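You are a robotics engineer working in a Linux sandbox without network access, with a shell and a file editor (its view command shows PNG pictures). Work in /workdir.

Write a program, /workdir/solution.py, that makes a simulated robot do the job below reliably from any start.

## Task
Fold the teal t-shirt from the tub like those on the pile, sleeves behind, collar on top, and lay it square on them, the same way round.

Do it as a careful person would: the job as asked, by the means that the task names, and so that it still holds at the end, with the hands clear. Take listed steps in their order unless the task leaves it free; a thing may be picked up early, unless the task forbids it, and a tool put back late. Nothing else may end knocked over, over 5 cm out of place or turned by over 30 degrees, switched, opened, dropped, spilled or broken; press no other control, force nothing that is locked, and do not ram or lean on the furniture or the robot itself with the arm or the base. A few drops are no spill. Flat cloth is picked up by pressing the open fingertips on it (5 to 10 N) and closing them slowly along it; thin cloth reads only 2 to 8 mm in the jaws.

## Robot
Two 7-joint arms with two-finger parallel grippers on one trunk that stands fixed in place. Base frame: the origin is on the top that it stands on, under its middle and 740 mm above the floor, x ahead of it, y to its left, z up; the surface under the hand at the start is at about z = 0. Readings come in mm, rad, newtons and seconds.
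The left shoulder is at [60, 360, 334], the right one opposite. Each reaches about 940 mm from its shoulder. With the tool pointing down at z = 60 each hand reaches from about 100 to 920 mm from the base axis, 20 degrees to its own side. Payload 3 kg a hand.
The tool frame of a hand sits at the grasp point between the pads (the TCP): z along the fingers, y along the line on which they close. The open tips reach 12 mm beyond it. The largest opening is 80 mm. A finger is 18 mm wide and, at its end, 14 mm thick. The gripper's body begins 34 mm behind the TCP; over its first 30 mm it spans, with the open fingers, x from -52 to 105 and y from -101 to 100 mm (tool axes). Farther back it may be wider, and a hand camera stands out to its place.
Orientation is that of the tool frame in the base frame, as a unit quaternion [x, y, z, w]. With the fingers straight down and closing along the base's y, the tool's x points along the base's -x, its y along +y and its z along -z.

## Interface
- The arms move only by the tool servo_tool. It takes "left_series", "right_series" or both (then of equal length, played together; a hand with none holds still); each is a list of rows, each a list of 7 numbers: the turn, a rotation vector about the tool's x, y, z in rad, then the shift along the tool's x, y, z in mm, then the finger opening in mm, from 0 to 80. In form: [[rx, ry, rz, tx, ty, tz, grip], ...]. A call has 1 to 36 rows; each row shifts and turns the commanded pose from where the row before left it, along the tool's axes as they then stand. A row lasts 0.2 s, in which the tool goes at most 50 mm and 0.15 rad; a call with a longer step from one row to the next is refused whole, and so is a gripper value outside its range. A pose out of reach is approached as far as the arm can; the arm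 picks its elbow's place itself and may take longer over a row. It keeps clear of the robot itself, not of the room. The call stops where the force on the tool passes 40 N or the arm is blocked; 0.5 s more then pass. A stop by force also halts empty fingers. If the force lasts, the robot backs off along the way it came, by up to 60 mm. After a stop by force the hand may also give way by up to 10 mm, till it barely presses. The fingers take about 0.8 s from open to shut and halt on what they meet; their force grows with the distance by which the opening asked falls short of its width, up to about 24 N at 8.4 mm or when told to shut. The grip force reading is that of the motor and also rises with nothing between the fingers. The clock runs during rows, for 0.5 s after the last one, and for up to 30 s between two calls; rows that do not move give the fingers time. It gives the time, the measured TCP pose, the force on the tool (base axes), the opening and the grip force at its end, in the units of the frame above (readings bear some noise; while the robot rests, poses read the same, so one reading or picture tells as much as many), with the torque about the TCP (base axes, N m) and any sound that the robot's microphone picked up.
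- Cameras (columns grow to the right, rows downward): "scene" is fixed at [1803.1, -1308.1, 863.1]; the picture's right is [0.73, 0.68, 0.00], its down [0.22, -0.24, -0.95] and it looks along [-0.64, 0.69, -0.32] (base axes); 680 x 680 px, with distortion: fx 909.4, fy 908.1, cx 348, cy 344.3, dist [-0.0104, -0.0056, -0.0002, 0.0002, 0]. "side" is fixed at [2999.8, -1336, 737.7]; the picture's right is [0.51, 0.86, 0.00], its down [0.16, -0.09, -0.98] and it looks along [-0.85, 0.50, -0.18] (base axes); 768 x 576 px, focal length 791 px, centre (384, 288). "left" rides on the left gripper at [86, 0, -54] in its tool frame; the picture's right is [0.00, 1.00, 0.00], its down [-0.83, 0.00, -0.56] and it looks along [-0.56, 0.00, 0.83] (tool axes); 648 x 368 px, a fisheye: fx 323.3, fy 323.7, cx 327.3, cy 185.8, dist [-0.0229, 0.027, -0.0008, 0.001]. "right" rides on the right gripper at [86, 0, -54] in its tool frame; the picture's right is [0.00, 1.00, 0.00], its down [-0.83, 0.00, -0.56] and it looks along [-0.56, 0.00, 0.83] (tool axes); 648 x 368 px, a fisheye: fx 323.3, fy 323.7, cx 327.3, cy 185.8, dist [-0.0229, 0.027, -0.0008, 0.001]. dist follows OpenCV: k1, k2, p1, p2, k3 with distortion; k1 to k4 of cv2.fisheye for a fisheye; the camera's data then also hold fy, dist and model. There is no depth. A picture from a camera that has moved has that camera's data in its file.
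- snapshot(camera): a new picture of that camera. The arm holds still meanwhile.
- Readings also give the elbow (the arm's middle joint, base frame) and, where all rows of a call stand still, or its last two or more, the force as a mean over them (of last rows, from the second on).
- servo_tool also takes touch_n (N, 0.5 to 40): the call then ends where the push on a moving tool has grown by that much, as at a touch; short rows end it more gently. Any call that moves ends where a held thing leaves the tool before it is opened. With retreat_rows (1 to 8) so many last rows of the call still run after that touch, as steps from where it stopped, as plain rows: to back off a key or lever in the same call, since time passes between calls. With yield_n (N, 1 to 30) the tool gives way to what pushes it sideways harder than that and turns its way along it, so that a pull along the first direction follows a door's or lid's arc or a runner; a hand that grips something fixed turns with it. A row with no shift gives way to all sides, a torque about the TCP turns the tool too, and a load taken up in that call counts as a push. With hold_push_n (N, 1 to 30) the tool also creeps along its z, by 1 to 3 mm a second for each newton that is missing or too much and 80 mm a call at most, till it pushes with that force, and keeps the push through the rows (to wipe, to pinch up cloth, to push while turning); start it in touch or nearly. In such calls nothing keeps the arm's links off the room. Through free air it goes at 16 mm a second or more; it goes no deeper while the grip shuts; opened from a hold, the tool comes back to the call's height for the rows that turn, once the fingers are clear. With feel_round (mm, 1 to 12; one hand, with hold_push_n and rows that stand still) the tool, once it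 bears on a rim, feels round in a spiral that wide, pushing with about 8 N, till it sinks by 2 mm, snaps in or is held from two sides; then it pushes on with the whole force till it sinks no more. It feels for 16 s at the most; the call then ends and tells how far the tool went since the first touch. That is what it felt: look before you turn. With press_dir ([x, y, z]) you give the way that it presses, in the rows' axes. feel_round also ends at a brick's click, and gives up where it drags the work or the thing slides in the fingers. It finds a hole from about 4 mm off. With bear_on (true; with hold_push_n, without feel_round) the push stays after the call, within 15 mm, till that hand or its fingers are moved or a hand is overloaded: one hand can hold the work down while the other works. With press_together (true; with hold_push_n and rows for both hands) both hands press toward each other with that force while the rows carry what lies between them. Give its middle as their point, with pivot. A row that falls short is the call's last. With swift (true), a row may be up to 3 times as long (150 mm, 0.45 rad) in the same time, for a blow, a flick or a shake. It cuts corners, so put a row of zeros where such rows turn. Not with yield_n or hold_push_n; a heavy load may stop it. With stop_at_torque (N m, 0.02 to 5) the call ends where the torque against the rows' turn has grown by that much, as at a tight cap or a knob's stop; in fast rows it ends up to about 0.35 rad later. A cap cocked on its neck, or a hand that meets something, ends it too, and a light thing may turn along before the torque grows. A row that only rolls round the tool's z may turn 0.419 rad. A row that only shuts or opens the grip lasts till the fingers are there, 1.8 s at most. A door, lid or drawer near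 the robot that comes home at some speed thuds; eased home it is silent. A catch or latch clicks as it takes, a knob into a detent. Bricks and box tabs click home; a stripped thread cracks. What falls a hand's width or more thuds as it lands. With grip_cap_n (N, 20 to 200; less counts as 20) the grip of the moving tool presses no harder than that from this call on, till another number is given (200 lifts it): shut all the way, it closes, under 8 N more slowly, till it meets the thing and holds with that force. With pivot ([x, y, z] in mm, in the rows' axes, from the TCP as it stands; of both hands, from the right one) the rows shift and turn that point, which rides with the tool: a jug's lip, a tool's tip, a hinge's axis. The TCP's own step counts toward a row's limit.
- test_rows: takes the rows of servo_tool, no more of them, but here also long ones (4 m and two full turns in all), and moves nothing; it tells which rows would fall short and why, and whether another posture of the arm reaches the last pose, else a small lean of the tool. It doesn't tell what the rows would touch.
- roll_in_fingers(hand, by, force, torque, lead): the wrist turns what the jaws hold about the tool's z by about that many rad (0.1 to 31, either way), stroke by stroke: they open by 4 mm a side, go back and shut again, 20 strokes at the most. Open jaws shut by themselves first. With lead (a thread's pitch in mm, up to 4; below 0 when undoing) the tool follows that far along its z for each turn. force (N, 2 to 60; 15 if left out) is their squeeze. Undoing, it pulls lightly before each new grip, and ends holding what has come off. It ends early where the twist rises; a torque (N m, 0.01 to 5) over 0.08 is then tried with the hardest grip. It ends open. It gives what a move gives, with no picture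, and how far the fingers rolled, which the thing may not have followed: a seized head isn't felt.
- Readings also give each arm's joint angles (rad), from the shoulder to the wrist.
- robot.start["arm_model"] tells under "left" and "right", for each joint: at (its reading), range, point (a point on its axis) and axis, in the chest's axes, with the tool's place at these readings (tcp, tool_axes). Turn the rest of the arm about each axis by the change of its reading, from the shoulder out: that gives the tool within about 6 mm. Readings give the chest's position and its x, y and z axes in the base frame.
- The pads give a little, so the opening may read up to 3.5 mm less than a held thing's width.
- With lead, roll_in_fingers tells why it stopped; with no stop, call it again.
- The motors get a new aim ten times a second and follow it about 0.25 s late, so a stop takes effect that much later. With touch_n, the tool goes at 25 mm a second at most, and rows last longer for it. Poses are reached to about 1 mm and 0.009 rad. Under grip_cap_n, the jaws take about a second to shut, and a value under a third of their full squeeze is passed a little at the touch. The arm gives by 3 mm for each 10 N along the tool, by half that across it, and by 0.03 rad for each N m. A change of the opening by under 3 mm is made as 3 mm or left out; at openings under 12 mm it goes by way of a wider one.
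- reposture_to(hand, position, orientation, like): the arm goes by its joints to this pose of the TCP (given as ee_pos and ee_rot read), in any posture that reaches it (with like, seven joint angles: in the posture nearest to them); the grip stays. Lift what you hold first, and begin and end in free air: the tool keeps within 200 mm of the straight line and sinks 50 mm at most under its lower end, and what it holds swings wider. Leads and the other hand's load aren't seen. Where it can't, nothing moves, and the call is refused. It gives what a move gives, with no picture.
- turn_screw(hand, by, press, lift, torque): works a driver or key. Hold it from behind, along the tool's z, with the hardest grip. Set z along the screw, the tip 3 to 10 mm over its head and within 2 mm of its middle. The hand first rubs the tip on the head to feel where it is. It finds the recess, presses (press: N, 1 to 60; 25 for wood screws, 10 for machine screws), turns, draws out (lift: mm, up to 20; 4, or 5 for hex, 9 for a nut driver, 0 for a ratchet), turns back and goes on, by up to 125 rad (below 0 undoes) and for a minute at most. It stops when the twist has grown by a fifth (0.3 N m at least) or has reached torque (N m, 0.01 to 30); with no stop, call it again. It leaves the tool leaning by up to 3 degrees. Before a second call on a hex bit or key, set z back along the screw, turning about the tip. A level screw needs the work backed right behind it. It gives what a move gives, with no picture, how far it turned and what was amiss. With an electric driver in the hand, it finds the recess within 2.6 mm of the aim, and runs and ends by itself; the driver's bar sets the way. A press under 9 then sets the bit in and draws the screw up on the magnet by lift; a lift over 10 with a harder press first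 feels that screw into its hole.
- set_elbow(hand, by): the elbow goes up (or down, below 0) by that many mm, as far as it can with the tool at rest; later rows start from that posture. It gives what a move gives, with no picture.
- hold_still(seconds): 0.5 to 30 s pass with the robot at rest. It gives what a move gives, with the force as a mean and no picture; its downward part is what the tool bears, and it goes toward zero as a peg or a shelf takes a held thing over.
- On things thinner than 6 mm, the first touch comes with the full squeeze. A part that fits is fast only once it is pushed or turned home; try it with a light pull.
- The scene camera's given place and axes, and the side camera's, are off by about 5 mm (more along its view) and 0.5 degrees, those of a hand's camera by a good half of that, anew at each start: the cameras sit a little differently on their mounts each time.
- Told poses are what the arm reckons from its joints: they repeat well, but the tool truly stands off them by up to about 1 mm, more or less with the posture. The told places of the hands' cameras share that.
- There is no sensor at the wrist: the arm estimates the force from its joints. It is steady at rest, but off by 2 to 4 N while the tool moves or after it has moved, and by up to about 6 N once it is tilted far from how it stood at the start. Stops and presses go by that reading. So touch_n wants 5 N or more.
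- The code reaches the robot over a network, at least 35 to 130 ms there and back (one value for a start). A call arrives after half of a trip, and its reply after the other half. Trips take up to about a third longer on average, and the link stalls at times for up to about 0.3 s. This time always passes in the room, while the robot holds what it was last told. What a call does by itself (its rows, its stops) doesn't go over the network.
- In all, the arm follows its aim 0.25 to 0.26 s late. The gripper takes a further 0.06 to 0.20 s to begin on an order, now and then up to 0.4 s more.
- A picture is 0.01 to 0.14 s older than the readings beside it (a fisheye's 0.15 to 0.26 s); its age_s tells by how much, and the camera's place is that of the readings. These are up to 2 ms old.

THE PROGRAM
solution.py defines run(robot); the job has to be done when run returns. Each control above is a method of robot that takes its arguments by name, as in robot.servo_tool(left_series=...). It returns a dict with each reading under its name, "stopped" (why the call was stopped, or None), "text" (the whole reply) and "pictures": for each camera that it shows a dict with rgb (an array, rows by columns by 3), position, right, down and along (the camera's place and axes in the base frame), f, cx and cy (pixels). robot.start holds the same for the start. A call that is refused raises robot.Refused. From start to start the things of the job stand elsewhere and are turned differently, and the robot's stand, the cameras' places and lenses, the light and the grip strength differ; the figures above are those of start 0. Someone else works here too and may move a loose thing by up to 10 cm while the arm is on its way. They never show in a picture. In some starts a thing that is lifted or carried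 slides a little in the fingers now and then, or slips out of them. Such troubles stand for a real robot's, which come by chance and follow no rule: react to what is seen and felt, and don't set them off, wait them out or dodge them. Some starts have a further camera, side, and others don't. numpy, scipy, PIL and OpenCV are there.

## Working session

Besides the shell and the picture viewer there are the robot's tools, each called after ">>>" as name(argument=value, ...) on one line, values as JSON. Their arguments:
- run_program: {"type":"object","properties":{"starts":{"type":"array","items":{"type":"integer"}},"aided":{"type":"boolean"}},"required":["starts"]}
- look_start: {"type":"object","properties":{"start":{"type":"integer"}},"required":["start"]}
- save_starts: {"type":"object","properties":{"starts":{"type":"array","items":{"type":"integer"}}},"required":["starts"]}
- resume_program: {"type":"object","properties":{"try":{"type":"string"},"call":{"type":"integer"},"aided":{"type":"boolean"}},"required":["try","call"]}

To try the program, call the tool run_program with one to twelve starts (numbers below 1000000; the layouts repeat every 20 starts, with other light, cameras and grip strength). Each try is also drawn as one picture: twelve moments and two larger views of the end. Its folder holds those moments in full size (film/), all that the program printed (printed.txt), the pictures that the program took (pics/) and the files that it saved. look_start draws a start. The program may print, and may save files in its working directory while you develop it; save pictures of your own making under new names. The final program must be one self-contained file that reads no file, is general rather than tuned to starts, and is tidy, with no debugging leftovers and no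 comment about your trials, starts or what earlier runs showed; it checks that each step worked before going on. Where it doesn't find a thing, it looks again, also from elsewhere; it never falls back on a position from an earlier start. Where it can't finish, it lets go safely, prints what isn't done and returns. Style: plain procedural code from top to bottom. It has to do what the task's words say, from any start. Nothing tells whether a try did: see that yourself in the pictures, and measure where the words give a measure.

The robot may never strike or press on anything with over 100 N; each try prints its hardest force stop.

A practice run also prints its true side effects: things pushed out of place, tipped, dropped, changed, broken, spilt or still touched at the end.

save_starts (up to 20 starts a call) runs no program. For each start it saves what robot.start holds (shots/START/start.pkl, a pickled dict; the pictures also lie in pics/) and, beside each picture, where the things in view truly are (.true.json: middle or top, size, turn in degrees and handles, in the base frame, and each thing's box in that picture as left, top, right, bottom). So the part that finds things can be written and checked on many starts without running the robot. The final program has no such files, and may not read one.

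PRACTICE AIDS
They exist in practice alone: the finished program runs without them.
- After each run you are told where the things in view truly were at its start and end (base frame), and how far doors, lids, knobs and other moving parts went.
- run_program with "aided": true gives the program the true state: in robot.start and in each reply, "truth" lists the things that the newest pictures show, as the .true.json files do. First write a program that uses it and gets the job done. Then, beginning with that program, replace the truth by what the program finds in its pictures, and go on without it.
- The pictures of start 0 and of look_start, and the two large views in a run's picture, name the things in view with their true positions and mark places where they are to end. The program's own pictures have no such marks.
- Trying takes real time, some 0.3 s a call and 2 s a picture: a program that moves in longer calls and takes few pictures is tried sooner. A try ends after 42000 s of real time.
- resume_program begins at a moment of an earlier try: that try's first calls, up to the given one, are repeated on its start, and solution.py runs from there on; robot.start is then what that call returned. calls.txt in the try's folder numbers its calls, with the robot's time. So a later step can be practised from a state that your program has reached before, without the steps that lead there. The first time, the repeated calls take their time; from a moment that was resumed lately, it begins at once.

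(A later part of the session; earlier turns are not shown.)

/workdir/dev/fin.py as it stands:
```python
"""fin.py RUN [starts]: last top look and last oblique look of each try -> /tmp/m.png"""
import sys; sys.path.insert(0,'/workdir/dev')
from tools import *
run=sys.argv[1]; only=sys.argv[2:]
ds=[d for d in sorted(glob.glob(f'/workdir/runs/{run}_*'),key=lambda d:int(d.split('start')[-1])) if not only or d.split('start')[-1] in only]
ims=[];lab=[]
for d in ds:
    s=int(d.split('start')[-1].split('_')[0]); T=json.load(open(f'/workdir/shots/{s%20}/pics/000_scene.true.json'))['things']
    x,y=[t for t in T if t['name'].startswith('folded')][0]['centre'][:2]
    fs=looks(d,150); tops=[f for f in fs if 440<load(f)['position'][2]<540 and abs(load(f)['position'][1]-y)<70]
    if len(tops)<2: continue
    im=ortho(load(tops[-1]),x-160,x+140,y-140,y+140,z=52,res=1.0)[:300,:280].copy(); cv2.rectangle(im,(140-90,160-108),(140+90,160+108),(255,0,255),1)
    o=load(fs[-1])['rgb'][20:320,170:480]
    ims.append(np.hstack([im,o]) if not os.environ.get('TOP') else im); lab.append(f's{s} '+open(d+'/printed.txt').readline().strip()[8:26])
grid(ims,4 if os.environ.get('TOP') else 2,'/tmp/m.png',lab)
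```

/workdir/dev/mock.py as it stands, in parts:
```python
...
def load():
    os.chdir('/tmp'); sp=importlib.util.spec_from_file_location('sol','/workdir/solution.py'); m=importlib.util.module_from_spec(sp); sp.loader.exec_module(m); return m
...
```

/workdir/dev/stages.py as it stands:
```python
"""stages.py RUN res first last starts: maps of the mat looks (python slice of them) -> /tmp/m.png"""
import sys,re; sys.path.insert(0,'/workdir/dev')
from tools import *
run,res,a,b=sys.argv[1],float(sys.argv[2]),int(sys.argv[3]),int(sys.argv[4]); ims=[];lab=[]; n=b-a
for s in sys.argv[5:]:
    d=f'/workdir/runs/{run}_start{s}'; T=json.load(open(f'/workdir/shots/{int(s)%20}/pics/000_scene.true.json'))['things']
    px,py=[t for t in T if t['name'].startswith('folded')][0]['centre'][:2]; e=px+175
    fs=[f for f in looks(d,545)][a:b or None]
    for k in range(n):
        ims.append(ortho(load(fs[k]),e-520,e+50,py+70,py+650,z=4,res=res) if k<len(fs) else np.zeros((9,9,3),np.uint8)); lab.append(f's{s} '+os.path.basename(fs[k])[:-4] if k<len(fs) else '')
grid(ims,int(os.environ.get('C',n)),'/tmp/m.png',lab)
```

>>> run_program(starts=[203,223,243,206,226,216,236,184,188,181,169,185], aided=true)

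```text
start 203: the program ran to its end; ended at 254 s after 141 calls; force stops 0; side effects: none; picture: runs/026_start203/film.png
truly, at the start (base frame, mm): teal t-shirt middle [477.0, -22.0, 31.0], its own corners (two of the hem, then the upper outer ends) [[461.0, 8.0, 8.0], [458.0, -19.0, 1.0], [400.0, -92.0, 1.0], [572.0, 19.0, 2.0]], the middle of its top edge [501.0, -63.0, 2.0], 22% lying open; white washing tub middle [482.0, 256.0, 35.0], turned 89.0 degrees; folded teal t-shirt middle [484.0, -475.0, 31.0], turned 91.0 degrees; folded teal t-shirt middle [485.0, -478.0, 10.0], turned 89.0 degrees; caddy divider middle [462.0, -42.0, -147.0], turned 90.0 degrees
truly, at the end (base frame, mm): teal t-shirt middle [443.0, -191.0, 5.0], its own corners (two of the hem, then the upper outer ends) [[649.0, -330.0, 7.0], [653.0, -63.0, 2.0], [361.0, 14.0, 1.0], [349.0, -416.0, 3.0]], the middle of its top edge [247.0, -189.0, 2.0], 89% lying open; folded teal t-shirt middle [484.0, -475.0, 31.0], turned 91.0 degrees; folded teal t-shirt middle [485.0, -478.0, 10.0], turned 89.0 degrees; white linen tray middle [385.0, -540.0, -170.0], turned 90.0 degrees
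VARIANT 24 top 34.5
A step failed: a move was out of the arms' reach
Not done: the shirt didn't come to lie flat, so it isn't folded

start 223: the program ran to its end; ended at 230 s after 133 calls; force stops 0; side effects: none; picture: runs/026_start223/film.png
truly, at the start (base frame, mm): teal t-shirt middle [477.0, -22.0, 31.0], its own corners (two of the hem, then the upper outer ends) [[461.0, 8.0, 8.0], [458.0, -19.0, 1.0], [400.0, -92.0, 1.0], [572.0, 19.0, 2.0]], the middle of its top edge [501.0, -63.0, 2.0], 22% lying open; white washing tub middle [482.0, 256.0, 35.0], turned 89.0 degrees; folded teal t-shirt middle [484.0, -475.0, 31.0], turned 91.0 degrees; folded teal t-shirt middle [485.0, -478.0, 10.0], turned 89.0 degrees
truly, at the end (base frame, mm): teal t-shirt middle [436.0, -132.0, 8.0], its own corners (two of the hem, then the upper outer ends) [[187.0, -82.0, 20.0], [327.0, -264.0, 2.0], [654.0, -236.0, 7.0], [296.0, -85.0, 16.0]], the middle of its top edge [546.0, -42.0, 2.0], 61% lying open; folded teal t-shirt middle [484.0, -475.0, 31.0], turned 91.0 degrees; folded teal t-shirt middle [485.0, -478.0, 10.0], turned 89.0 degrees; white linen tray middle [385.0, -540.0, -170.0], turned 90.0 degrees
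VARIANT 20 top 44.6
A step failed: a move was out of the arms' reach
Not done: the shirt didn't come to lie flat, so it isn't folded

start 243: the program ran to its end; ended at 265 s after 148 calls; force stops 0; side effects: none; picture: runs/026_start243/film.png
truly, at the start (base frame, mm): teal t-shirt middle [477.0, -22.0, 31.0], its own corners (two of the hem, then the upper outer ends) [[461.0, 8.0, 8.0], [458.0, -19.0, 1.0], [400.0, -92.0, 1.0], [572.0, 19.0, 2.0]], the middle of its top edge [501.0, -63.0, 2.0], 22% lying open; white washing tub middle [482.0, 256.0, 35.0], turned 89.0 degrees; folded teal t-shirt middle [484.0, -475.0, 31.0], turned 91.0 degrees; folded teal t-shirt middle [485.0, -478.0, 10.0], turned 89.0 degrees
truly, at the end (base frame, mm): teal t-shirt middle [462.0, -129.0, 7.0], its own corners (two of the hem, then the upper outer ends) [[206.0, -111.0, 7.0], [337.0, -334.0, 7.0], [658.0, -262.0, 1.0], [405.0, -33.0, 1.0]], the middle of its top edge [599.0, -33.0, 8.0], 74% lying open; folded teal t-shirt middle [484.0, -475.0, 31.0], turned 91.0 degrees; folded teal t-shirt middle [485.0, -478.0, 10.0], turned 89.0 degrees; white linen tray middle [385.0, -540.0, -170.0], turned 90.0 degrees
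VARIANT 20 top 38.8
A step failed: a move was out of the arms' reach
Not done: the shirt didn't come to lie flat, so it isn't folded

start 206: the program ran to its end; ended at 201 s after 109 calls; force stops 0; side effects: none; picture: runs/026_start206/film.png
truly, at the start (base frame, mm): teal t-shirt middle [566.0, 47.0, 31.0], its own corners (two of the hem, then the upper outer ends) [[544.0, 73.0, 8.0], [547.0, 46.0, 1.0], [506.0, -38.0, 1.0], [650.0, 107.0, 2.0]], the middle of its top edge [598.0, 11.0, 2.0], 21% lying open; white washing tub middle [529.0, 312.0, 35.0], turned 90.0 degrees; folded teal t-shirt middle [527.0, -419.0, 31.0], turned 91.0 degrees; folded teal t-shirt middle [528.0, -423.0, 10.0], turned 89.0 degrees; cutlery caddy middle [530.0, 370.0, -145.0], turned 90.0 degrees
truly, at the end (base frame, mm): teal t-shirt middle [544.0, -417.0, 57.0], its own corners (two of the hem, then the upper outer ends) [[464.0, -471.0, 53.0], [475.0, -374.0, 52.0], [500.0, -438.0, 54.0], [492.0, -355.0, 63.0]], the middle of its top edge [434.0, -420.0, 43.0], 26% lying open; folded teal t-shirt middle [527.0, -419.0, 31.0], turned 91.0 degrees; folded teal t-shirt middle [528.0, -423.0, 10.0], turned 89.0 degrees; white linen tray middle [435.0, -490.0, -170.0], turned 90.0 degrees
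VARIANT 24 top 38.7
The shirt is folded and lies on the pile.

start 226: the program ran to its end; ended at 264 s after 142 calls; force stops 0; side effects: none; picture: runs/026_start226/film.png
truly, at the start (base frame, mm): teal t-shirt middle [566.0, 47.0, 31.0], its own corners (two of the hem, then the upper outer ends) [[544.0, 73.0, 8.0], [547.0, 46.0, 1.0], [506.0, -38.0, 1.0], [650.0, 107.0, 2.0]], the middle of its top edge [598.0, 11.0, 2.0], 21% lying open; white washing tub middle [529.0, 312.0, 35.0], turned 90.0 degrees; folded teal t-shirt middle [527.0, -419.0, 31.0], turned 91.0 degrees; folded teal t-shirt middle [528.0, -423.0, 10.0], turned 89.0 degrees
truly, at the end (base frame, mm): teal t-shirt middle [490.0, -103.0, 7.0], its own corners (two of the hem, then the upper outer ends) [[330.0, -105.0, 1.0], [357.0, -248.0, 6.0], [699.0, -214.0, 5.0], [379.0, -79.0, 20.0]], the middle of its top edge [632.0, -1.0, 11.0], 64% lying open; folded teal t-shirt middle [527.0, -420.0, 31.0], turned 91.0 degrees; folded teal t-shirt middle [529.0, -423.0, 10.0], turned 89.0 degrees
VARIANT 20 top 36.2
A step failed: a move was out of the arms' reach
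Not done: the shirt didn't come to lie flat, so it isn't folded

start 216: the program ran to its end; ended at 189 s after 104 calls; force stops 0; side effects: none; picture: runs/026_start216/film.png
truly, at the start (base frame, mm): teal t-shirt middle [405.0, 307.0, 31.0], its own corners (two of the hem, then the upper outer ends) [[387.0, 336.0, 8.0], [386.0, 309.0, 1.0], [332.0, 233.0, 1.0], [497.0, 353.0, 2.0]], the middle of its top edge [431.0, 267.0, 2.0], 21% lying open; white washing tub middle [390.0, 560.0, 35.0], turned 90.0 degrees; folded teal t-shirt middle [384.0, -175.0, 31.0], turned 91.0 degrees; folded teal t-shirt middle [385.0, -178.0, 10.0], turned 89.0 degrees
truly, at the end (base frame, mm): teal t-shirt middle [392.0, -175.0, 54.0], its own corners (two of the hem, then the upper outer ends) [[297.0, -235.0, 52.0], [304.0, -152.0, 54.0], [362.0, -204.0, 54.0], [339.0, -144.0, 66.0]], the middle of its top edge [284.0, -179.0, 43.0], 28% lying open; folded teal t-shirt middle [384.0, -175.0, 31.0], turned 91.0 degrees; folded teal t-shirt middle [385.0, -178.0, 10.0], turned 89.0 degrees; white washing tub middle [390.0, 560.0, 35.0], turned 90.0 degrees; white linen tray middle [285.0, -240.0, -170.0], turned 90.0 degrees
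VARIANT 20 top 39.6
The shirt is folded and lies on the pile.

start 236: the program ran to its end; ended at 220 s after 117 calls; force stops 0; side effects: none; picture: runs/026_start236/film.png
truly, at the start (base frame, mm): teal t-shirt middle [405.0, 307.0, 31.0], its own corners (two of the hem, then the upper outer ends) [[387.0, 336.0, 8.0], [386.0, 309.0, 1.0], [332.0, 233.0, 1.0], [497.0, 353.0, 2.0]], the middle of its top edge [431.0, 267.0, 2.0], 21% lying open; white washing tub middle [390.0, 560.0, 35.0], turned 90.0 degrees; folded teal t-shirt middle [384.0, -175.0, 31.0], turned 91.0 degrees
truly, at the end (base frame, mm): teal t-shirt middle [401.0, -186.0, 56.0], its own corners (two of the hem, then the upper outer ends) [[311.0, -256.0, 53.0], [334.0, -163.0, 60.0], [342.0, -194.0, 56.0], [319.0, -169.0, 51.0]], the middle of its top edge [289.0, -179.0, 43.0], 28% lying open; folded teal t-shirt middle [384.0, -175.0, 31.0], turned 91.0 degrees; folded teal t-shirt middle [385.0, -178.0, 10.0], turned 89.0 degrees; white washing tub middle [390.0, 560.0, 35.0], turned 90.0 degrees; white linen tray middle [285.0, -240.0, -170.0], turned 90.0 degrees
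VARIANT 24 top 49.3
A step failed: the folded shirt juts out over the pile by 24 mm
Not done: the shirt isn't folded neatly on the pile: the folded shirt juts out over the pile by 24 mm

start 184: the program ran to its end; ended at 195 s after 104 calls; force stops 0; side effects: none; picture: runs/026_start184/film.png
truly, at the start (base frame, mm): teal t-shirt middle [514.0, 305.0, 30.0], its own corners (two of the hem, then the upper outer ends) [[498.0, 335.0, 8.0], [495.0, 309.0, 1.0], [436.0, 235.0, 1.0], [609.0, 345.0, 2.0]], the middle of its top edge [537.0, 264.0, 2.0], 21% lying open; white washing tub middle [490.0, 560.0, 35.0], turned 90.0 degrees; folded teal t-shirt middle [484.0, -175.0, 31.0], turned 91.0 degrees; folded teal t-shirt middle [485.0, -178.0, 10.0], turned 89.0 degrees
truly, at the end (base frame, mm): teal t-shirt middle [493.0, -173.0, 54.0], its own corners (two of the hem, then the upper outer ends) [[411.0, -238.0, 62.0], [393.0, -154.0, 49.0], [422.0, -206.0, 51.0], [453.0, -145.0, 63.0]], the middle of its top edge [388.0, -176.0, 46.0], 27% lying open; folded teal t-shirt middle [484.0, -175.0, 31.0], turned 91.0 degrees; folded teal t-shirt middle [485.0, -178.0, 10.0], turned 89.0 degrees; white washing tub middle [490.0, 560.0, 35.0], turned 90.0 degrees; white linen tray middle [385.0, -240.0, -170.0], turned 90.0 degrees
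VARIANT 20 top 40.7
The shirt is folded and lies on the pile.

start 188: the program ran to its end; ended at 191 s after 104 calls; force stops 0; side effects: none; picture: runs/026_start188/film.png
truly, at the start (base frame, mm): teal t-shirt middle [500.0, 305.0, 31.0], its own corners (two of the hem, then the upper outer ends) [[498.0, 339.0, 8.0], [484.0, 315.0, 1.0], [402.0, 271.0, 1.0], [604.0, 304.0, 2.0]], the middle of its top edge [506.0, 257.0, 2.0], 21% lying open; white washing tub middle [487.0, 570.0, 35.0], turned 91.0 degrees; folded teal t-shirt middle [484.0, -175.0, 31.0], turned 91.0 degrees; folded teal t-shirt middle [485.0, -178.0, 10.0], turned 89.0 degrees
truly, at the end (base frame, mm): teal t-shirt middle [501.0, -170.0, 57.0], its own corners (two of the hem, then the upper outer ends) [[427.0, -188.0, 53.0], [433.0, -142.0, 71.0], [451.0, -204.0, 67.0], [458.0, -98.0, 68.0]], the middle of its top edge [392.0, -158.0, 43.0], 26% lying open; folded teal t-shirt middle [484.0, -175.0, 31.0], turned 91.0 degrees; folded teal t-shirt middle [485.0, -178.0, 10.0], turned 89.0 degrees; white washing tub middle [487.0, 570.0, 35.0], turned 91.0 degrees; white linen tray middle [385.0, -240.0, -170.0], turned 90.0 degrees
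VARIANT 24 top 49.1
The shirt is folded and lies on the pile.

start 181: the program ran to its end; ended at 169 s after 93 calls; force stops 0; side effects: none; picture: runs/026_start181/film.png
truly, at the start (base frame, mm): teal t-shirt middle [571.0, 138.0, 31.0], its own corners (two of the hem, then the upper outer ends) [[573.0, 172.0, 8.0], [557.0, 150.0, 1.0], [470.0, 115.0, 1.0], [674.0, 126.0, 2.0]], the middle of its top edge [571.0, 90.0, 2.0], 21% lying open; white washing tub middle [539.0, 431.0, 35.0], turned 92.0 degrees; folded teal t-shirt middle [534.0, -325.0, 31.0], turned 91.0 degrees; folded teal t-shirt middle [535.0, -328.0, 10.0], turned 89.0 degrees
truly, at the end (base frame, mm): teal t-shirt middle [545.0, -325.0, 57.0], its own corners (two of the hem, then the upper outer ends) [[452.0, -362.0, 55.0], [476.0, -288.0, 56.0], [509.0, -379.0, 51.0], [505.0, -268.0, 61.0]], the middle of its top edge [439.0, -312.0, 43.0], 25% lying open; folded teal t-shirt middle [534.0, -325.0, 31.0], turned 91.0 degrees; folded teal t-shirt middle [535.0, -328.0, 10.0], turned 89.0 degrees; white linen tray middle [435.0, -390.0, -170.0], turned 90.0 degrees; white washing tub middle [539.0, 431.0, 35.0], turned 92.0 degrees
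VARIANT 24 top 47.1
The shirt is folded and lies on the pile.

start 169: the program ran to its end; ended at 253 s after 134 calls; force stops 0; side effects: none; picture: runs/026_start169/film.png
truly, at the start (base frame, mm): teal t-shirt middle [506.0, 125.0, 31.0], its own corners (two of the hem, then the upper outer ends) [[491.0, 156.0, 8.0], [487.0, 129.0, 1.0], [427.0, 57.0, 1.0], [602.0, 163.0, 2.0]], the middle of its top edge [528.0, 83.0, 2.0], 22% lying open; white washing tub middle [554.0, 403.0, 35.0], turned 89.0 degrees; folded teal t-shirt middle [534.0, -325.0, 31.0], turned 91.0 degrees; folded teal t-shirt middle [535.0, -328.0, 10.0], turned 89.0 degrees
truly, at the end (base frame, mm): teal t-shirt middle [560.0, -34.0, 8.0], its own corners (two of the hem, then the upper outer ends) [[677.0, -142.0, 4.0], [706.0, 123.0, 12.0], [468.0, 147.0, 1.0], [508.0, -202.0, 1.0]], the middle of its top edge [385.0, -61.0, 2.0], 73% lying open; folded teal t-shirt middle [534.0, -325.0, 31.0], turned 91.0 degrees; folded teal t-shirt middle [535.0, -328.0, 10.0], turned 89.0 degrees; white linen tray middle [435.0, -390.0, -170.0], turned 90.0 degrees; white washing tub middle [554.0, 403.0, 35.0], turned 89.0 degrees
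VARIANT 20 top 42.8
A step failed: a side didn't fold straight
Not done: the shirt didn't come to lie flat, so it isn't folded

start 185: the program ran to its end; ended at 163 s after 93 calls; force stops 0; side effects: none; picture: runs/026_start185/film.png
truly, at the start (base frame, mm): teal t-shirt middle [466.0, 244.0, 31.0], its own corners (two of the hem, then the upper outer ends) [[469.0, 278.0, 8.0], [452.0, 257.0, 1.0], [364.0, 226.0, 1.0], [569.0, 227.0, 2.0]], the middle of its top edge [464.0, 196.0, 2.0], 21% lying open; white washing tub middle [443.0, 503.0, 35.0], turned 90.0 degrees; folded teal t-shirt middle [434.0, -225.0, 31.0], turned 91.0 degrees
truly, at the end (base frame, mm): teal t-shirt middle [442.0, -221.0, 56.0], its own corners (two of the hem, then the upper outer ends) [[345.0, -272.0, 63.0], [342.0, -170.0, 50.0], [396.0, -248.0, 49.0], [386.0, -182.0, 69.0]], the middle of its top edge [336.0, -217.0, 47.0], 26% lying open; folded teal t-shirt middle [434.0, -225.0, 31.0], turned 91.0 degrees; folded teal t-shirt middle [435.0, -228.0, 10.0], turned 89.0 degrees; white washing tub middle [443.0, 503.0, 35.0], turned 90.0 degrees; white linen tray middle [335.0, -290.0, -170.0], turned 90.0 degrees
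VARIANT 20 top 46.3
The shirt is folded and lies on the pile.
```

```bash
cd /workdir; python3 dev/fin.py 026; cat > dev/sum.sh <<'E'
for d in /workdir/runs/$1_*; do echo ${d##*start} $(grep -h "widths" $d/log.txt | tail -1| cut -c11-) $(grep -h "juts" $d/log.txt| cut -c10-) $(grep truth $d/log.txt | tail -1 | grep -o "top_z:[0-9]*") blk$(grep -c "blocked" $d/log.txt) miss$(grep -c "pinch False" $d/log.txt) test$(grep -c "test " $d/log.txt) $(grep -A4 ">take_strip" $d/log.txt | grep hold_push | grep -o " w[0-9.]*") fl$(grep -c ">fling" $d/log.txt); done
E
bash dev/sum.sh 026
```

```text
169 top_z:38 blk0 miss0 test0 fl3
181 ((-85,92),(-83,78),(-79,80),(-79,80),(-81,83)) [-1, 2, 3, -5] mark [-97, -76] top_z:76 blk0 miss0 test0 w6.9 w5.9 fl1
184 ((-87,85),(-87,87),(-84,87),(-84,85),(-90,83)) [3, 3, 16, 6] mark [-97, -70] top_z:75 blk0 miss0 test0 w5.3 w7.8 fl1
185 ((-89,82),(-85,88),(-83,84),(-83,82),(-84,81)) [7, 2, 19, 1] mark [-95, -75] top_z:83 blk0 miss0 test0 w5.2 w4.6 fl1
188 ((-85,84),(-86,85),(-82,85),(-82,83),(-87,82)) [-3, 8, 14, -0] mark [-98, -77] top_z:81 blk0 miss0 test0 w6.2 w5.0 fl1
203 ((-82,84),(-82,81),(-81,81),(-82,80),(-81,81)) top_z:33 blk0 miss0 test4 fl3
206 ((-89,88),(-86,86),(-84,86),(-84,84),(-84,84)) [-2, 13, 9, -2] mark [-93, -72] top_z:80 blk0 miss0 test0 w6.2 w6.2 fl1
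216 ((-85,85),(-87,87),(-86,88),(-90,90),(-91,89)) [3, 1, 11, 9] mark [-93, -70] top_z:74 blk0 miss0 test0 w6.6 w6.8 fl1
223 ((-83,84),(-84,82),(-80,83),(-82,81),(-83,80)) top_z:30 blk0 miss0 test5 w6.8 w7.5 fl2
226 ((-85,84),(-86,85),(-83,86),(-83,84),(-86,83)) top_z:29 blk0 miss1 test5 w4.9 w5.2 fl2
236 ((-85,85),(-86,87),(-87,86),(-84,85),(-90,90)) k_stack the folded shirt juts out over the pile by 24 mm [-3, 12, 5, 24] mark [-94, -76] top_z:80 blk0 miss1 test0 w6.1 w5.6 fl1
243 ((-84,81),(-84,84),(-84,86),(-87,85),(-86,86)) top_z:29 blk0 miss1 test7 w3.4 w4.9 fl2
```

View /tmp/m.png

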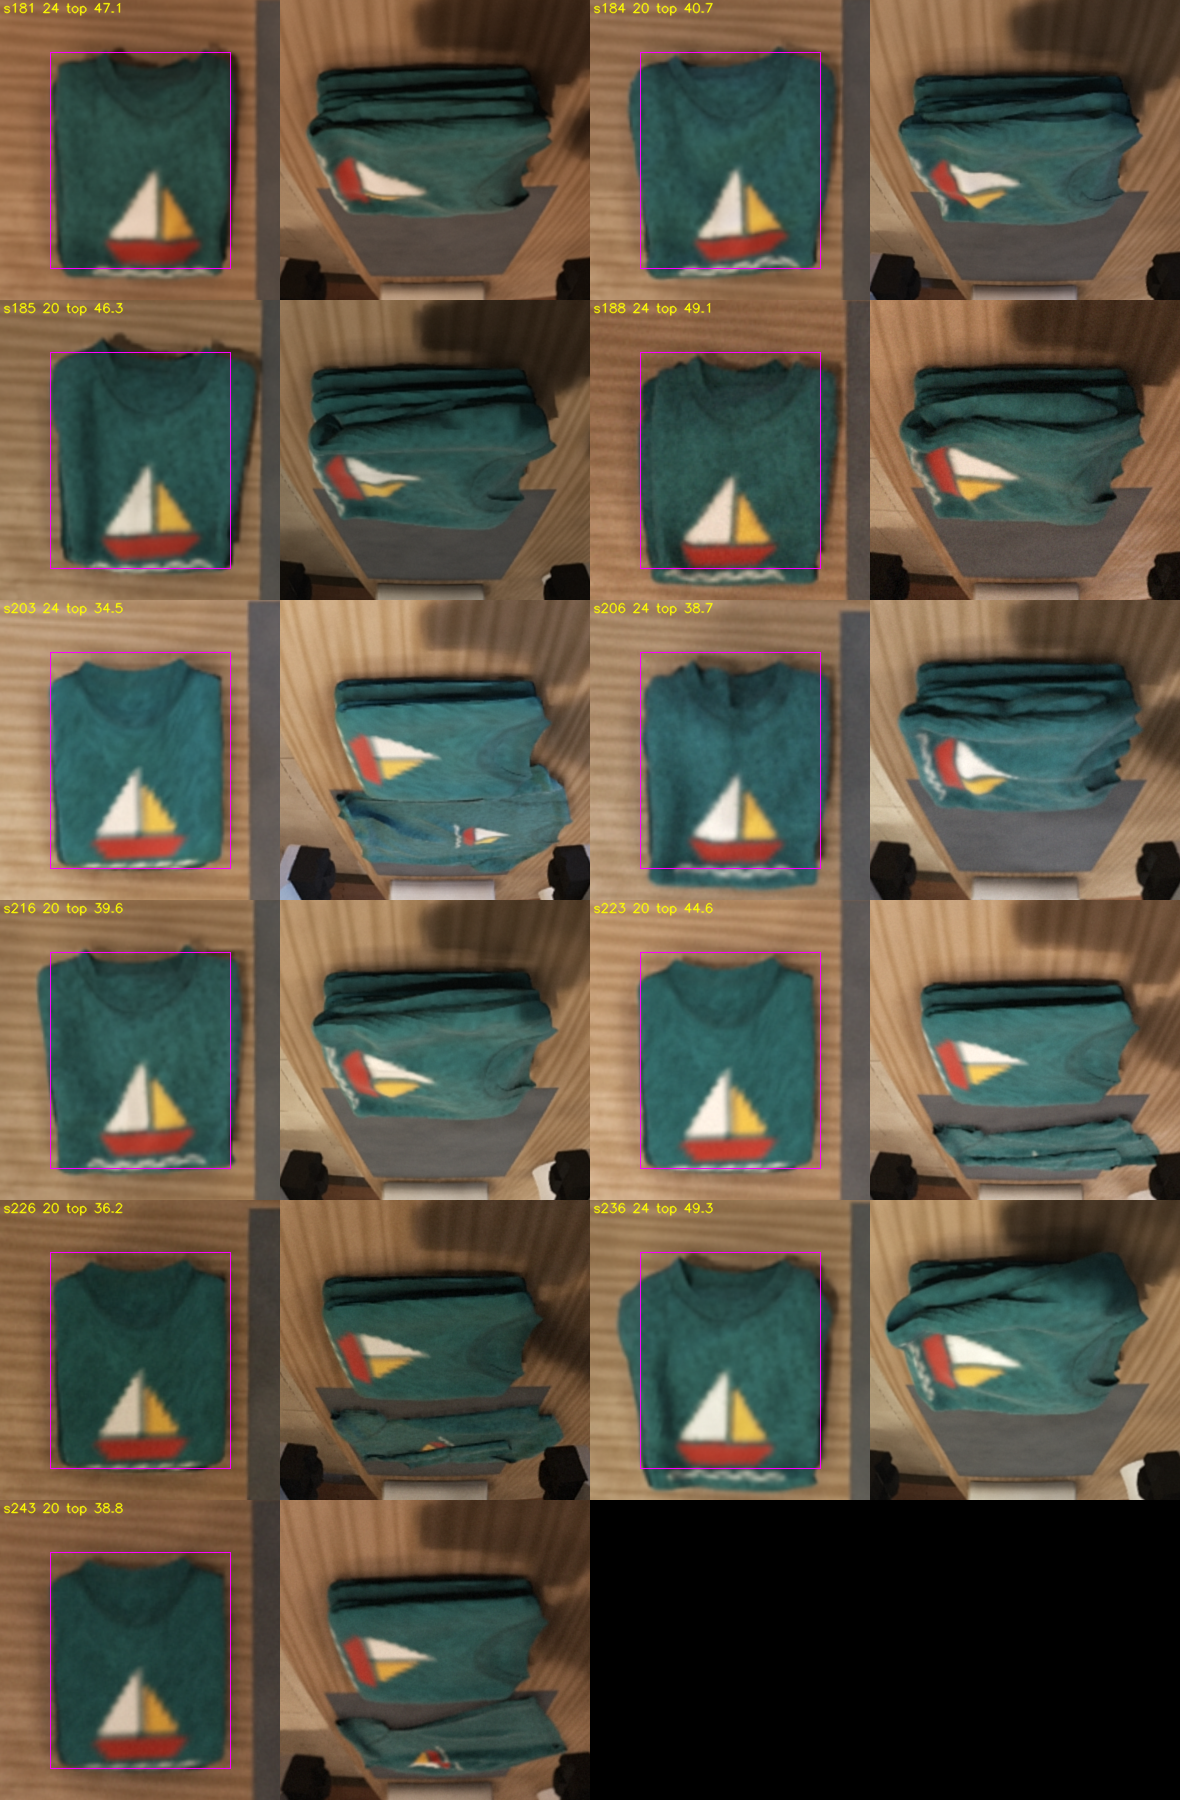

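```bash
cd /workdir
for s in 203 223 226 243; do echo == $s; grep -B7 -m1 "out of the arms" runs/026_start$s/log.txt | grep -v "snap\|truth" | cut -c1-250; done; echo == 206; grep -A16 ">take_strip" runs/026_start206/log.txt | cut -c1-190
```

```text
== 203
    >lay_on_pile
    >take_strip
    >pinch {left:([469, -126],-93),right:([465, -214],87)}
    test left hand would fall short: row 20 (row 20: the arm would meet the other arm; short by 8.0 mm and 0.0 rad; another posture of the arm reaches the last pose)
    test left hand would fall short: row 21 (row 21: the arm would meet the other arm; short by 7.0 mm and 0.035 rad; another posture of the arm reaches the last pose)
    test left hand would fall short: row 23 (row 23: the arm would meet the other arm; short by 4.0 mm and 0.035 rad; another posture of the arm reaches the last pose)
    test left hand would fall short: row 23 (row 23: the arm would meet the other arm; short by 4.0 mm and 0.035 rad; another posture of the arm reaches the last pose)
    !pinch a move was out of the arms' reach
== 223
#t=147.4 r=4070 move 28 {}  | l 517,-402,72 F0,1,0 w6.6 f19 lean48 e258,101,314 | r 518,-490,72 F0,0,0 w7.5 f18 lean15 e237,-409,604
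    >let_go [1, 02] 32 (left)
#t=148.6 r=4144 move 1 {}  | l 517,-402,72 F3,4,2 w31.1 f0 lean48 e258,100,314 | r 518,-490,72 F0,0,0 w7.5 f18 lean15 e237,-409,604
    test left hand would fall short: row 3 (row 3: the arm would meet the other arm; short by 4.0 mm and 0.0 rad; no clear posture reaches the last pose from here)
    test left hand would fall short: row 3 (row 3: the arm would meet the other arm; short by 4.0 mm and 0.0 rad; no clear posture reaches the last pose from here)
    test left hand would fall short: row 3 (row 3: the arm would meet the other arm; short by 4.0 mm and 0.0 rad; no clear posture reaches the last pose from here)
    test left hand would fall short: row 3 (row 3: the arm would meet the other arm; short by 4.0 mm and 0.0 rad; no clear posture reaches the last pose from here)
    !let_go a move was out of the arms' reach
== 226
#t=154.1 r=4025 move 29 {}  | l 575,-356,68 F-3,-1,8 w4.7 f21 lean44 e285,124,325 | r 579,-443,65 F-4,2,6 w5.7 f19 lean15 e274,-368,581
    >let_go [1, -0] 32 (left)
#t=156.2 r=4170 move 1 {}  | l 577,-356,72 F2,1,3 w31.2 f0 lean44 e286,124,327 | r 579,-443,65 F-4,2,6 w5.7 f19 lean15 e273,-367,581
    test left hand would fall short: row 3 (row 3: the arm would meet the other arm; short by 13.0 mm and 0.0 rad; no clear posture reaches the last pose from here)
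    test left hand would fall short: row 3 (row 3: the arm would meet the other arm; short by 13.0 mm and 0.0 rad; no clear posture reaches the last pose from here)
    test left hand would fall short: row 3 (row 3: the arm would meet the other arm; short by 13.0 mm and 0.0 rad; no clear posture reaches the last pose from here)
    test left hand would fall short: row 3 (row 3: the arm would meet the other arm; short by 13.0 mm and 0.0 rad; no clear posture reaches the last pose from here)
    !let_go a move was out of the arms' reach
== 243
#t=161.4 r=4392 move 28 {}  | l 521,-398,69 F-2,3,8 w5.7 f19 lean46 e251,96,320 | r 525,-492,67 F0,0,3 w5.0 f20 lean15 e243,-416,599
    >let_go [1, 03] 32 (left)
#t=163.6 r=4496 move 1 {}  | l 523,-397,73 F4,4,6 w31.1 f0 lean46 e252,96,323 | r 525,-492,67 F0,0,3 w5.0 f19 lean15 e243,-416,599
    test left hand would fall short: row 3 (row 3: the arm would meet the other arm; short by 4.0 mm and 0.0 rad; no clear posture reaches the last pose from here)
    test left hand would fall short: row 3 (row 3: the arm would meet the other arm; short by 4.0 mm and 0.0 rad; no clear posture reaches the last pose from here)
    test left hand would fall short: row 3 (row 3: the arm would meet the other arm; short by 4.0 mm and 0.0 rad; no clear posture reaches the last pose from here)
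    test left hand would fall short: row 3 (row 3: the arm would meet the other arm; short by 4.0 mm and 0.0 rad; no clear posture reaches the last pose from here)
    !let_go a move was out of the arms' reach
== 206
    >take_strip
    >pinch {left:([497, -54],-81.2),right:([511, -141],98.8)}
#t=168.1 r=3924 move 19 {}  | l 497,-54,18 F-3,0,8 w40.6 f0 lean16 e298,241,523 | r 511,-142,18 F-1,1,8 w40.6 f1 lean15 e279,-297,567
#t=172.2 r=4081 move 5 {'hold_push_n': 8, 'grip_cap_n': 20}  | l 497,-54,19 F-2,0,8 w6.2 f22 lean15 e297,239,524 | r 510,-142,18 F0,3,7 w6.2 f27 lean15 e279,-297,567
    <pinch True
#t=179.3 r=4388 move 28 {}  | l 592,-351,68 F-6,0,5 w5.9 f21 lean44 e285,125,312 | r 593,-444,67 F-3,-1,2 w6.2 f27 lean16 e275,-385,577
    >let_go [1, 02] 32 (left)
#t=181.2 r=4475 move 1 {}  | l 594,-351,72 F1,0,2 w31.6 f0 lean45 e286,125,314 | r 593,-444,67 F-3,-1,2 w6.2 f27 lean16 e275,-385,577
#t=182.5 r=4521 move 3 {}  | l 602,-350,171 F-1,0,0 w32.0 f0 lean44 e292,137,386 | r 593,-444,67 F-3,-1,2 w6.2 f27 lean16 e275,-385,577
#t=184.0 r=4575 move 4 {}  | l 602,-351,172 F0,0,0 w32.0 f0 lean44 e292,136,387 | r 629,-460,70 F-3,0,0 w6.2 f27 lean16 e293,-393,561
    >let_go [1, 02] 32 (right)
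#t=185.0 r=4610 move 1 {}  | l 602,-351,172 F0,0,0 w32.0 f0 lean44 e292,136,387 | r 629,-460,70 F-2,0,-1 w32.0 f0 lean16 e292,-393,561
#t=186.2 r=4639 move 3 {}  | l 602,-351,172 F-1,0,0 w32.0 f0 lean44 e292,136,387 | r 639,-459,179 F0,-1,-1 w32.0 f0 lean15 e245,-388,602
#t=188.9 r=4648 move 6 {}  | l 495,-176,300 F-1,-1,0 w32.0 f0 lean0 e236,220,570 | r 495,-456,299 F1,-1,-1 w32.0 f0 lean0 e52,-374,660
    >check_stack
#t=193.0 r=4665 move 17 {}  | l 380,480,417 F-1,0,0 w79.6 f0 lean0 e-86,360,626 | r 498,-417,435 F0,0,-2 w79.6 f0 lean23 e-55,-420,633
    snap right
```

```bash
cd /workdir; grep -E "<fit|!|>fling|>take_|>shake|>fold|False" runs/026_start169/log.txt | cut -c1-120; echo; grep -E "<fit|!|>fling|>take_|>shake|>fold|False" runs/026_start203/log.txt | cut -c1-120; grep -A14 ">take_strip" runs/026_start236/log.txt | cut -c1-190; python3 dev/stages.py 026 2.4 -8 0 169 203 >/dev/null; C=4 python3 dev/stages.py 026 2.2 -8 0 169
```

```text
    <fit_shirt (([590, 216],[-0.78, -0.63]),246,-0.517)
    >take_by_cuffs
    >shake_out
    >take_by_hem
    >take_by_end
    >fling
    <fit_shirt (([694, -9],[-1, -05]),431,0.886)
    >fold_sides
    !fold_sides a side didn't fold straight
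    <fit_shirt (([262, -67],[0.92, 0.39]),434,0.0351)
    >take_by_end
    >shake_out
    >take_by_hem
    >take_by_end
    >fling
    <fit_shirt (([693, 104],[-0.68, -0.73]),301,-0.0887)
    >take_by_end
    >shake_out
    >take_by_hem
    >take_by_end
    >fling

    <fit_shirt (([557, 62],[-0.57, -0.82]),245,-0.531)
    >take_by_cuffs
    >shake_out
    >take_by_hem
    >take_by_end
    >fling
    <fit_shirt (([654, -174],[-1, 05]),412,0.927)
    >fold_sides
    >take_strip
    !pinch a move was out of the arms' reach
    !take_strip a move was out of the arms' reach
    !lay_on_pile a move was out of the arms' reach
    <fit_shirt (([674, -235],[-0.89, 0.46]),428,0.0225)
    >take_by_end
    >shake_out
    >take_by_hem
    >take_by_end
    >fling
    <fit_shirt (([633, -344],[-0.44, 0.9]),394,0.0507)
    >take_by_end
    >shake_out
    >take_by_hem
    >take_by_end
    >fling
    >take_strip
    >pinch {left:([384, 215],-93.4),right:([379, 127],86.6)}
#t=191.6 r=4415 move 21 {}  | l 384,215,18 F1,0,4 w44.0 f0 lean16 e260,399,588 | r 378,127,18 F0,1,4 w43.6 f0 lean16 e278,-210,524
#t=196.0 r=4547 move 5 {'hold_push_n': 8, 'grip_cap_n': 20}  | l 384,215,18 F0,1,7 w6.1 f22 lean15 e260,397,589 | r 379,129,18 F0,1,9 w5.6 f22 lean15 e279,-209,522
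    <pinch True
#t=203.2 r=4789 move 28 {}  | l 486,-125,77 F-1,0,0 w6.0 f21 lean16 e178,132,536 | r 484,-214,75 F0,1,0 w5.0 f20 lean16 e244,-521,549
    >let_go [1, -0] 32 (left,right)
#t=204.3 r=4837 move 1 {}  | l 486,-126,77 F-1,0,0 w32.0 f0 lean16 e178,132,536 | r 484,-214,75 F0,0,0 w32.2 f0 lean16 e244,-521,549
#t=205.7 r=4859 move 3 {}  | l 495,-126,187 F0,0,-1 w32.0 f0 lean16 e153,172,584 | r 494,-215,185 F0,0,0 w32.2 f0 lean16 e176,-544,578
#t=207.5 r=4866 move 6 {}  | l 351,69,300 F0,0,0 w32.0 f0 lean0 e91,442,647 | r 352,-211,299 F1,0,0 w32.2 f0 lean0 e55,-583,572
    >check_stack
#t=210.9 r=4880 move 14 {}  | l 381,479,420 F0,-1,0 w80.0 f0 lean0 e-68,593,522 | r 356,-170,435 F0,0,0 w79.4 f0 lean23 e115,-613,532
    snap right
    truth {centre:(401,-186,56),top_z:80,own_corners:((311,-256,53),(334,-163,60),(342,-194,56),(319,-169,51)),lies_open:0.28,neck:(289,-179,43)}
    !check_stack the folded shirt juts out over the pile by 24 mm
```

View /tmp/m.png

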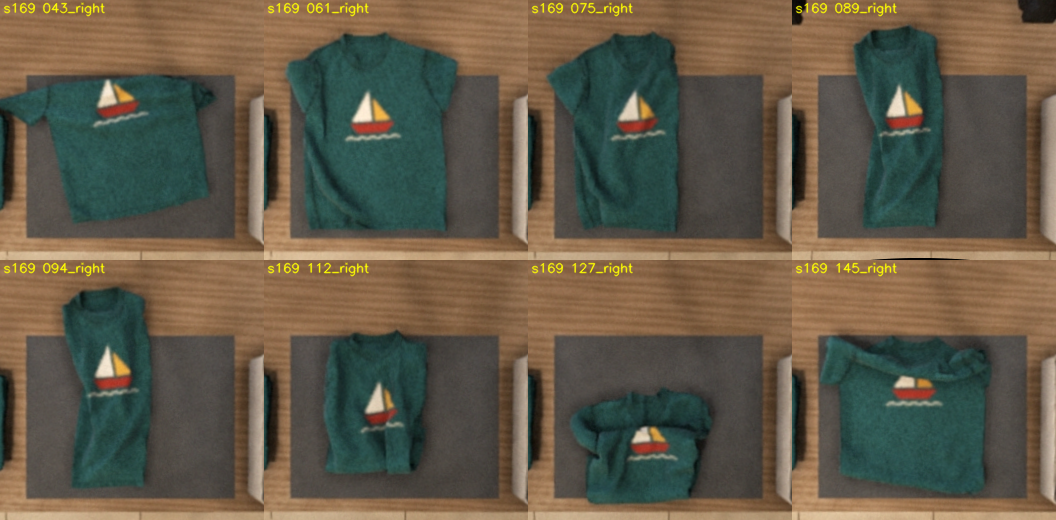

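```bash
cd /workdir; for s in 203 223 243; do echo == $s; grep -B14 -A3 -m1 ">take_strip" runs/026_start$s/log.txt | grep "^#" | cut -c1-190; done; grep -A9 "!lay_on" runs/026_start203/log.txt | grep "^#" | cut -c1-190;  echo; grep -B14 -A3 -m1 ">take_strip" runs/025_start180/log.txt | grep "^#" | cut -c1-250; python3 - <<'E'
import pickle
s=pickle.load(open('shots/3/start.pkl','rb')); m=s['arm_model']; print(m.keys()); print(m['left'])
E
grep -c . runs/026_start203/calls.txt; grep -n "" runs/026_start203/calls.txt | sed -n 68,82p
```

```text
== 203
#t=124.4 r=3635 move 1 {}  | l 280,-226,26 F0,2,0 w25.6 f0 lean0 e253,152,496 | r 650,-245,25 F0,1,-1 w25.8 f0 lean0 e318,-328,532
#t=125.8 r=3668 move 3 {}  | l 280,-236,137 F0,1,0 w25.6 f0 lean0 e229,182,550 | r 649,-256,136 F0,0,0 w25.8 f0 lean0 e264,-338,587
#t=131.8 r=3685 move 26 {}  | l 378,479,422 F0,0,0 w80.0 f0 lean0 e-79,330,628 | r 411,-127,474 F1,0,1 w80.0 f0 lean24 e-59,-401,635
#t=134.8 r=3699 move 10 {}  | l 380,479,419 F0,0,1 w80.0 f0 lean0 e-77,330,629 | r 452,-488,434 F0,0,0 w80.0 f0 lean24 e-103,-444,603
== 223
#t=121.5 r=3511 move 1 {}  | l 286,-272,26 F4,2,1 w26.0 f0 lean0 e229,119,475 | r 649,-213,26 F0,1,1 w25.6 f0 lean0 e320,-327,526
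#t=122.7 r=3543 move 3 {}  | l 287,-282,136 F3,1,0 w26.0 f0 lean0 e217,146,526 | r 650,-224,136 F0,0,0 w25.6 f0 lean0 e269,-338,584
#t=129.0 r=3564 move 28 {}  | l 378,479,419 F3,0,0 w80.0 f0 lean0 e-87,360,625 | r 410,-133,475 F-1,0,0 w80.0 f0 lean24 e-69,-397,631
#t=131.8 r=3574 move 10 {}  | l 380,480,419 F3,0,0 w80.0 f0 lean0 e-85,361,625 | r 450,-493,436 F0,0,0 w80.0 f0 lean23 e-101,-433,608
#t=137.6 r=3617 move 20 {}  | l 443,-136,20 F4,1,2 w44.5 f0 lean16 e277,194,513 | r 458,-222,18 F0,0,3 w44.5 f0 lean15 e261,-342,589
== 243
#t=126.1 r=3543 move 1 {}  | l 263,-276,27 F0,2,0 w26.5 f0 lean0 e222,116,478 | r 649,-249,26 F1,0,-2 w25.8 f0 lean0 e318,-343,531
#t=127.4 r=3570 move 3 {}  | l 264,-285,137 F1,1,0 w26.5 f0 lean0 e210,145,529 | r 650,-259,136 F0,0,0 w25.8 f0 lean0 e265,-349,588
#t=133.5 r=3588 move 27 {}  | l 377,479,419 F1,1,0 w79.8 f0 lean0 e-88,361,625 | r 412,-129,475 F0,-2,0 w79.8 f0 lean23 e-71,-385,631
#t=136.5 r=3600 move 10 {}  | l 380,480,419 F1,0,0 w79.8 f0 lean0 e-85,361,627 | r 452,-486,435 F0,2,0 w79.8 f0 lean23 e-99,-421,612
#t=142.4 r=3640 move 20 {}  | l 448,-148,21 F0,2,1 w43.8 f0 lean16 e283,194,506 | r 455,-234,19 F0,0,3 w43.8 f0 lean16 e261,-350,591
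#t=137.7 r=3713 move 1 {}  | l 380,479,419 F0,0,1 w45.0 f0 lean0 e-77,330,629 | r 452,-488,434 F0,0,0 w44.0 f0 lean24 e-103,-444,603
#t=138.4 r=3716 move 1 {}  | l 380,479,419 F0,0,1 w45.0 f0 lean0 e-77,330,629 | r 452,-488,434 F0,0,0 w44.0 f0 lean24 e-103,-444,603
#t=141.4 r=3726 move 11 {}  | l 380,480,419 F0,0,0 w80.0 f0 lean0 e-75,332,629 | r 412,-129,616 F1,0,0 w80.0 f0 lean24 e-42,-388,643

#t=139.2 r=2907 move 1 {}  | l 318,-62,27 F0,4,2 w26.0 f0 lean0 e232,215,571 | r 688,-107,25 F1,0,0 w26.4 f0 lean0 e343,-290,480
#t=140.6 r=2936 move 3 {}  | l 316,-72,137 F0,2,1 w26.0 f0 lean0 e170,260,624 | r 687,-118,135 F1,2,-1 w26.4 f0 lean0 e306,-307,541
#t=146.5 r=2957 move 26 {}  | l 378,480,418 F0,0,0 w79.6 f0 lean0 e-93,387,621 | r 459,16,476 F2,0,0 w80.1 f0 lean24 e46,-328,659
#t=149.4 r=2967 move 10 {}  | l 379,480,419 F0,1,-1 w79.6 f0 lean0 e-93,387,621 | r 500,-337,435 F0,2,0 w80.1 f0 lean23 e-49,-398,640
#t=155.0 r=3005 move 21 {} row 21 (left hand): the arm was blocked (arm near the other arm); the | l 505,24,34 F0,1,0 w43.6 f0 lean16 e289,283,553 | r 499,-57,34 F0,0,0 w44.0 f0 lean15 e279,-285,564
#t=159.3 r=3039 move 14 {}  | l 508,26,19 F0,0,3 w43.6 f0 lean16 e318,317,528 | r 499,-57,19 F0,1,2 w44.0 f0 lean16 e270,-250,558
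dict_keys(['left', 'right'])
{'at': [0.23841, -0.00628, 0.07453, 2.12686, 0.00035, 1.02224, 0.31294], 'range': [[-2.86234, 2.86234], [-1.72788, 1.72788], [-2.86234, 2.86234], [0.10472, 3.03687], [-2.86234, 2.86234], [-0.57596, 3.12414], [-3.64774, 2.07694]], 'point': [[60.0, 360.0, 0.0], [60.0, 360.0, 0.0], [58.1, 360.5, 316.0], [136.6, 335.1, 316.5], [489.1, 221.0, 186.3], [489.1, 221.0, 186.3], [572.7, 194.0, 79.2]], 'axis': [[0.0, 0.0, -1.0], [0.2362, 0.9717, 0.0], [0.0061, -0.0015, -1.0], [0.308, 0.9514, 0.0005], [-0.8113, 0.2624, 0.5225], [0.3078, 0.9515, 0.0001], [0.001, -0.0005, 1.0]], 'slides': [False, False, False, False, False, False, False], 'tcp': [572.6, 194.0, -20.8], 'tool_axes': [[-1.0, -0.0001, 0.001], [-0.0001, 1.0, 0.0005], [-0.001, 0.0005, -1.0]]}
141
68:68 126.0 s test_rows
69:69 131.8 s servo_tool
70:70 131.9 s snapshot
71:71 132.2 s test_rows
72:72 134.8 s servo_tool
73:73 134.9 s snapshot
74:74 135.2 s test_rows
75:75 135.4 s test_rows
76:76 135.6 s test_rows
77:77 135.8 s test_rows
78:78 137.7 s servo_tool
79:79 138.4 s servo_tool
80:80 138.6 s test_rows
81:81 141.4 s servo_tool
82:82 141.5 s snapshot
```

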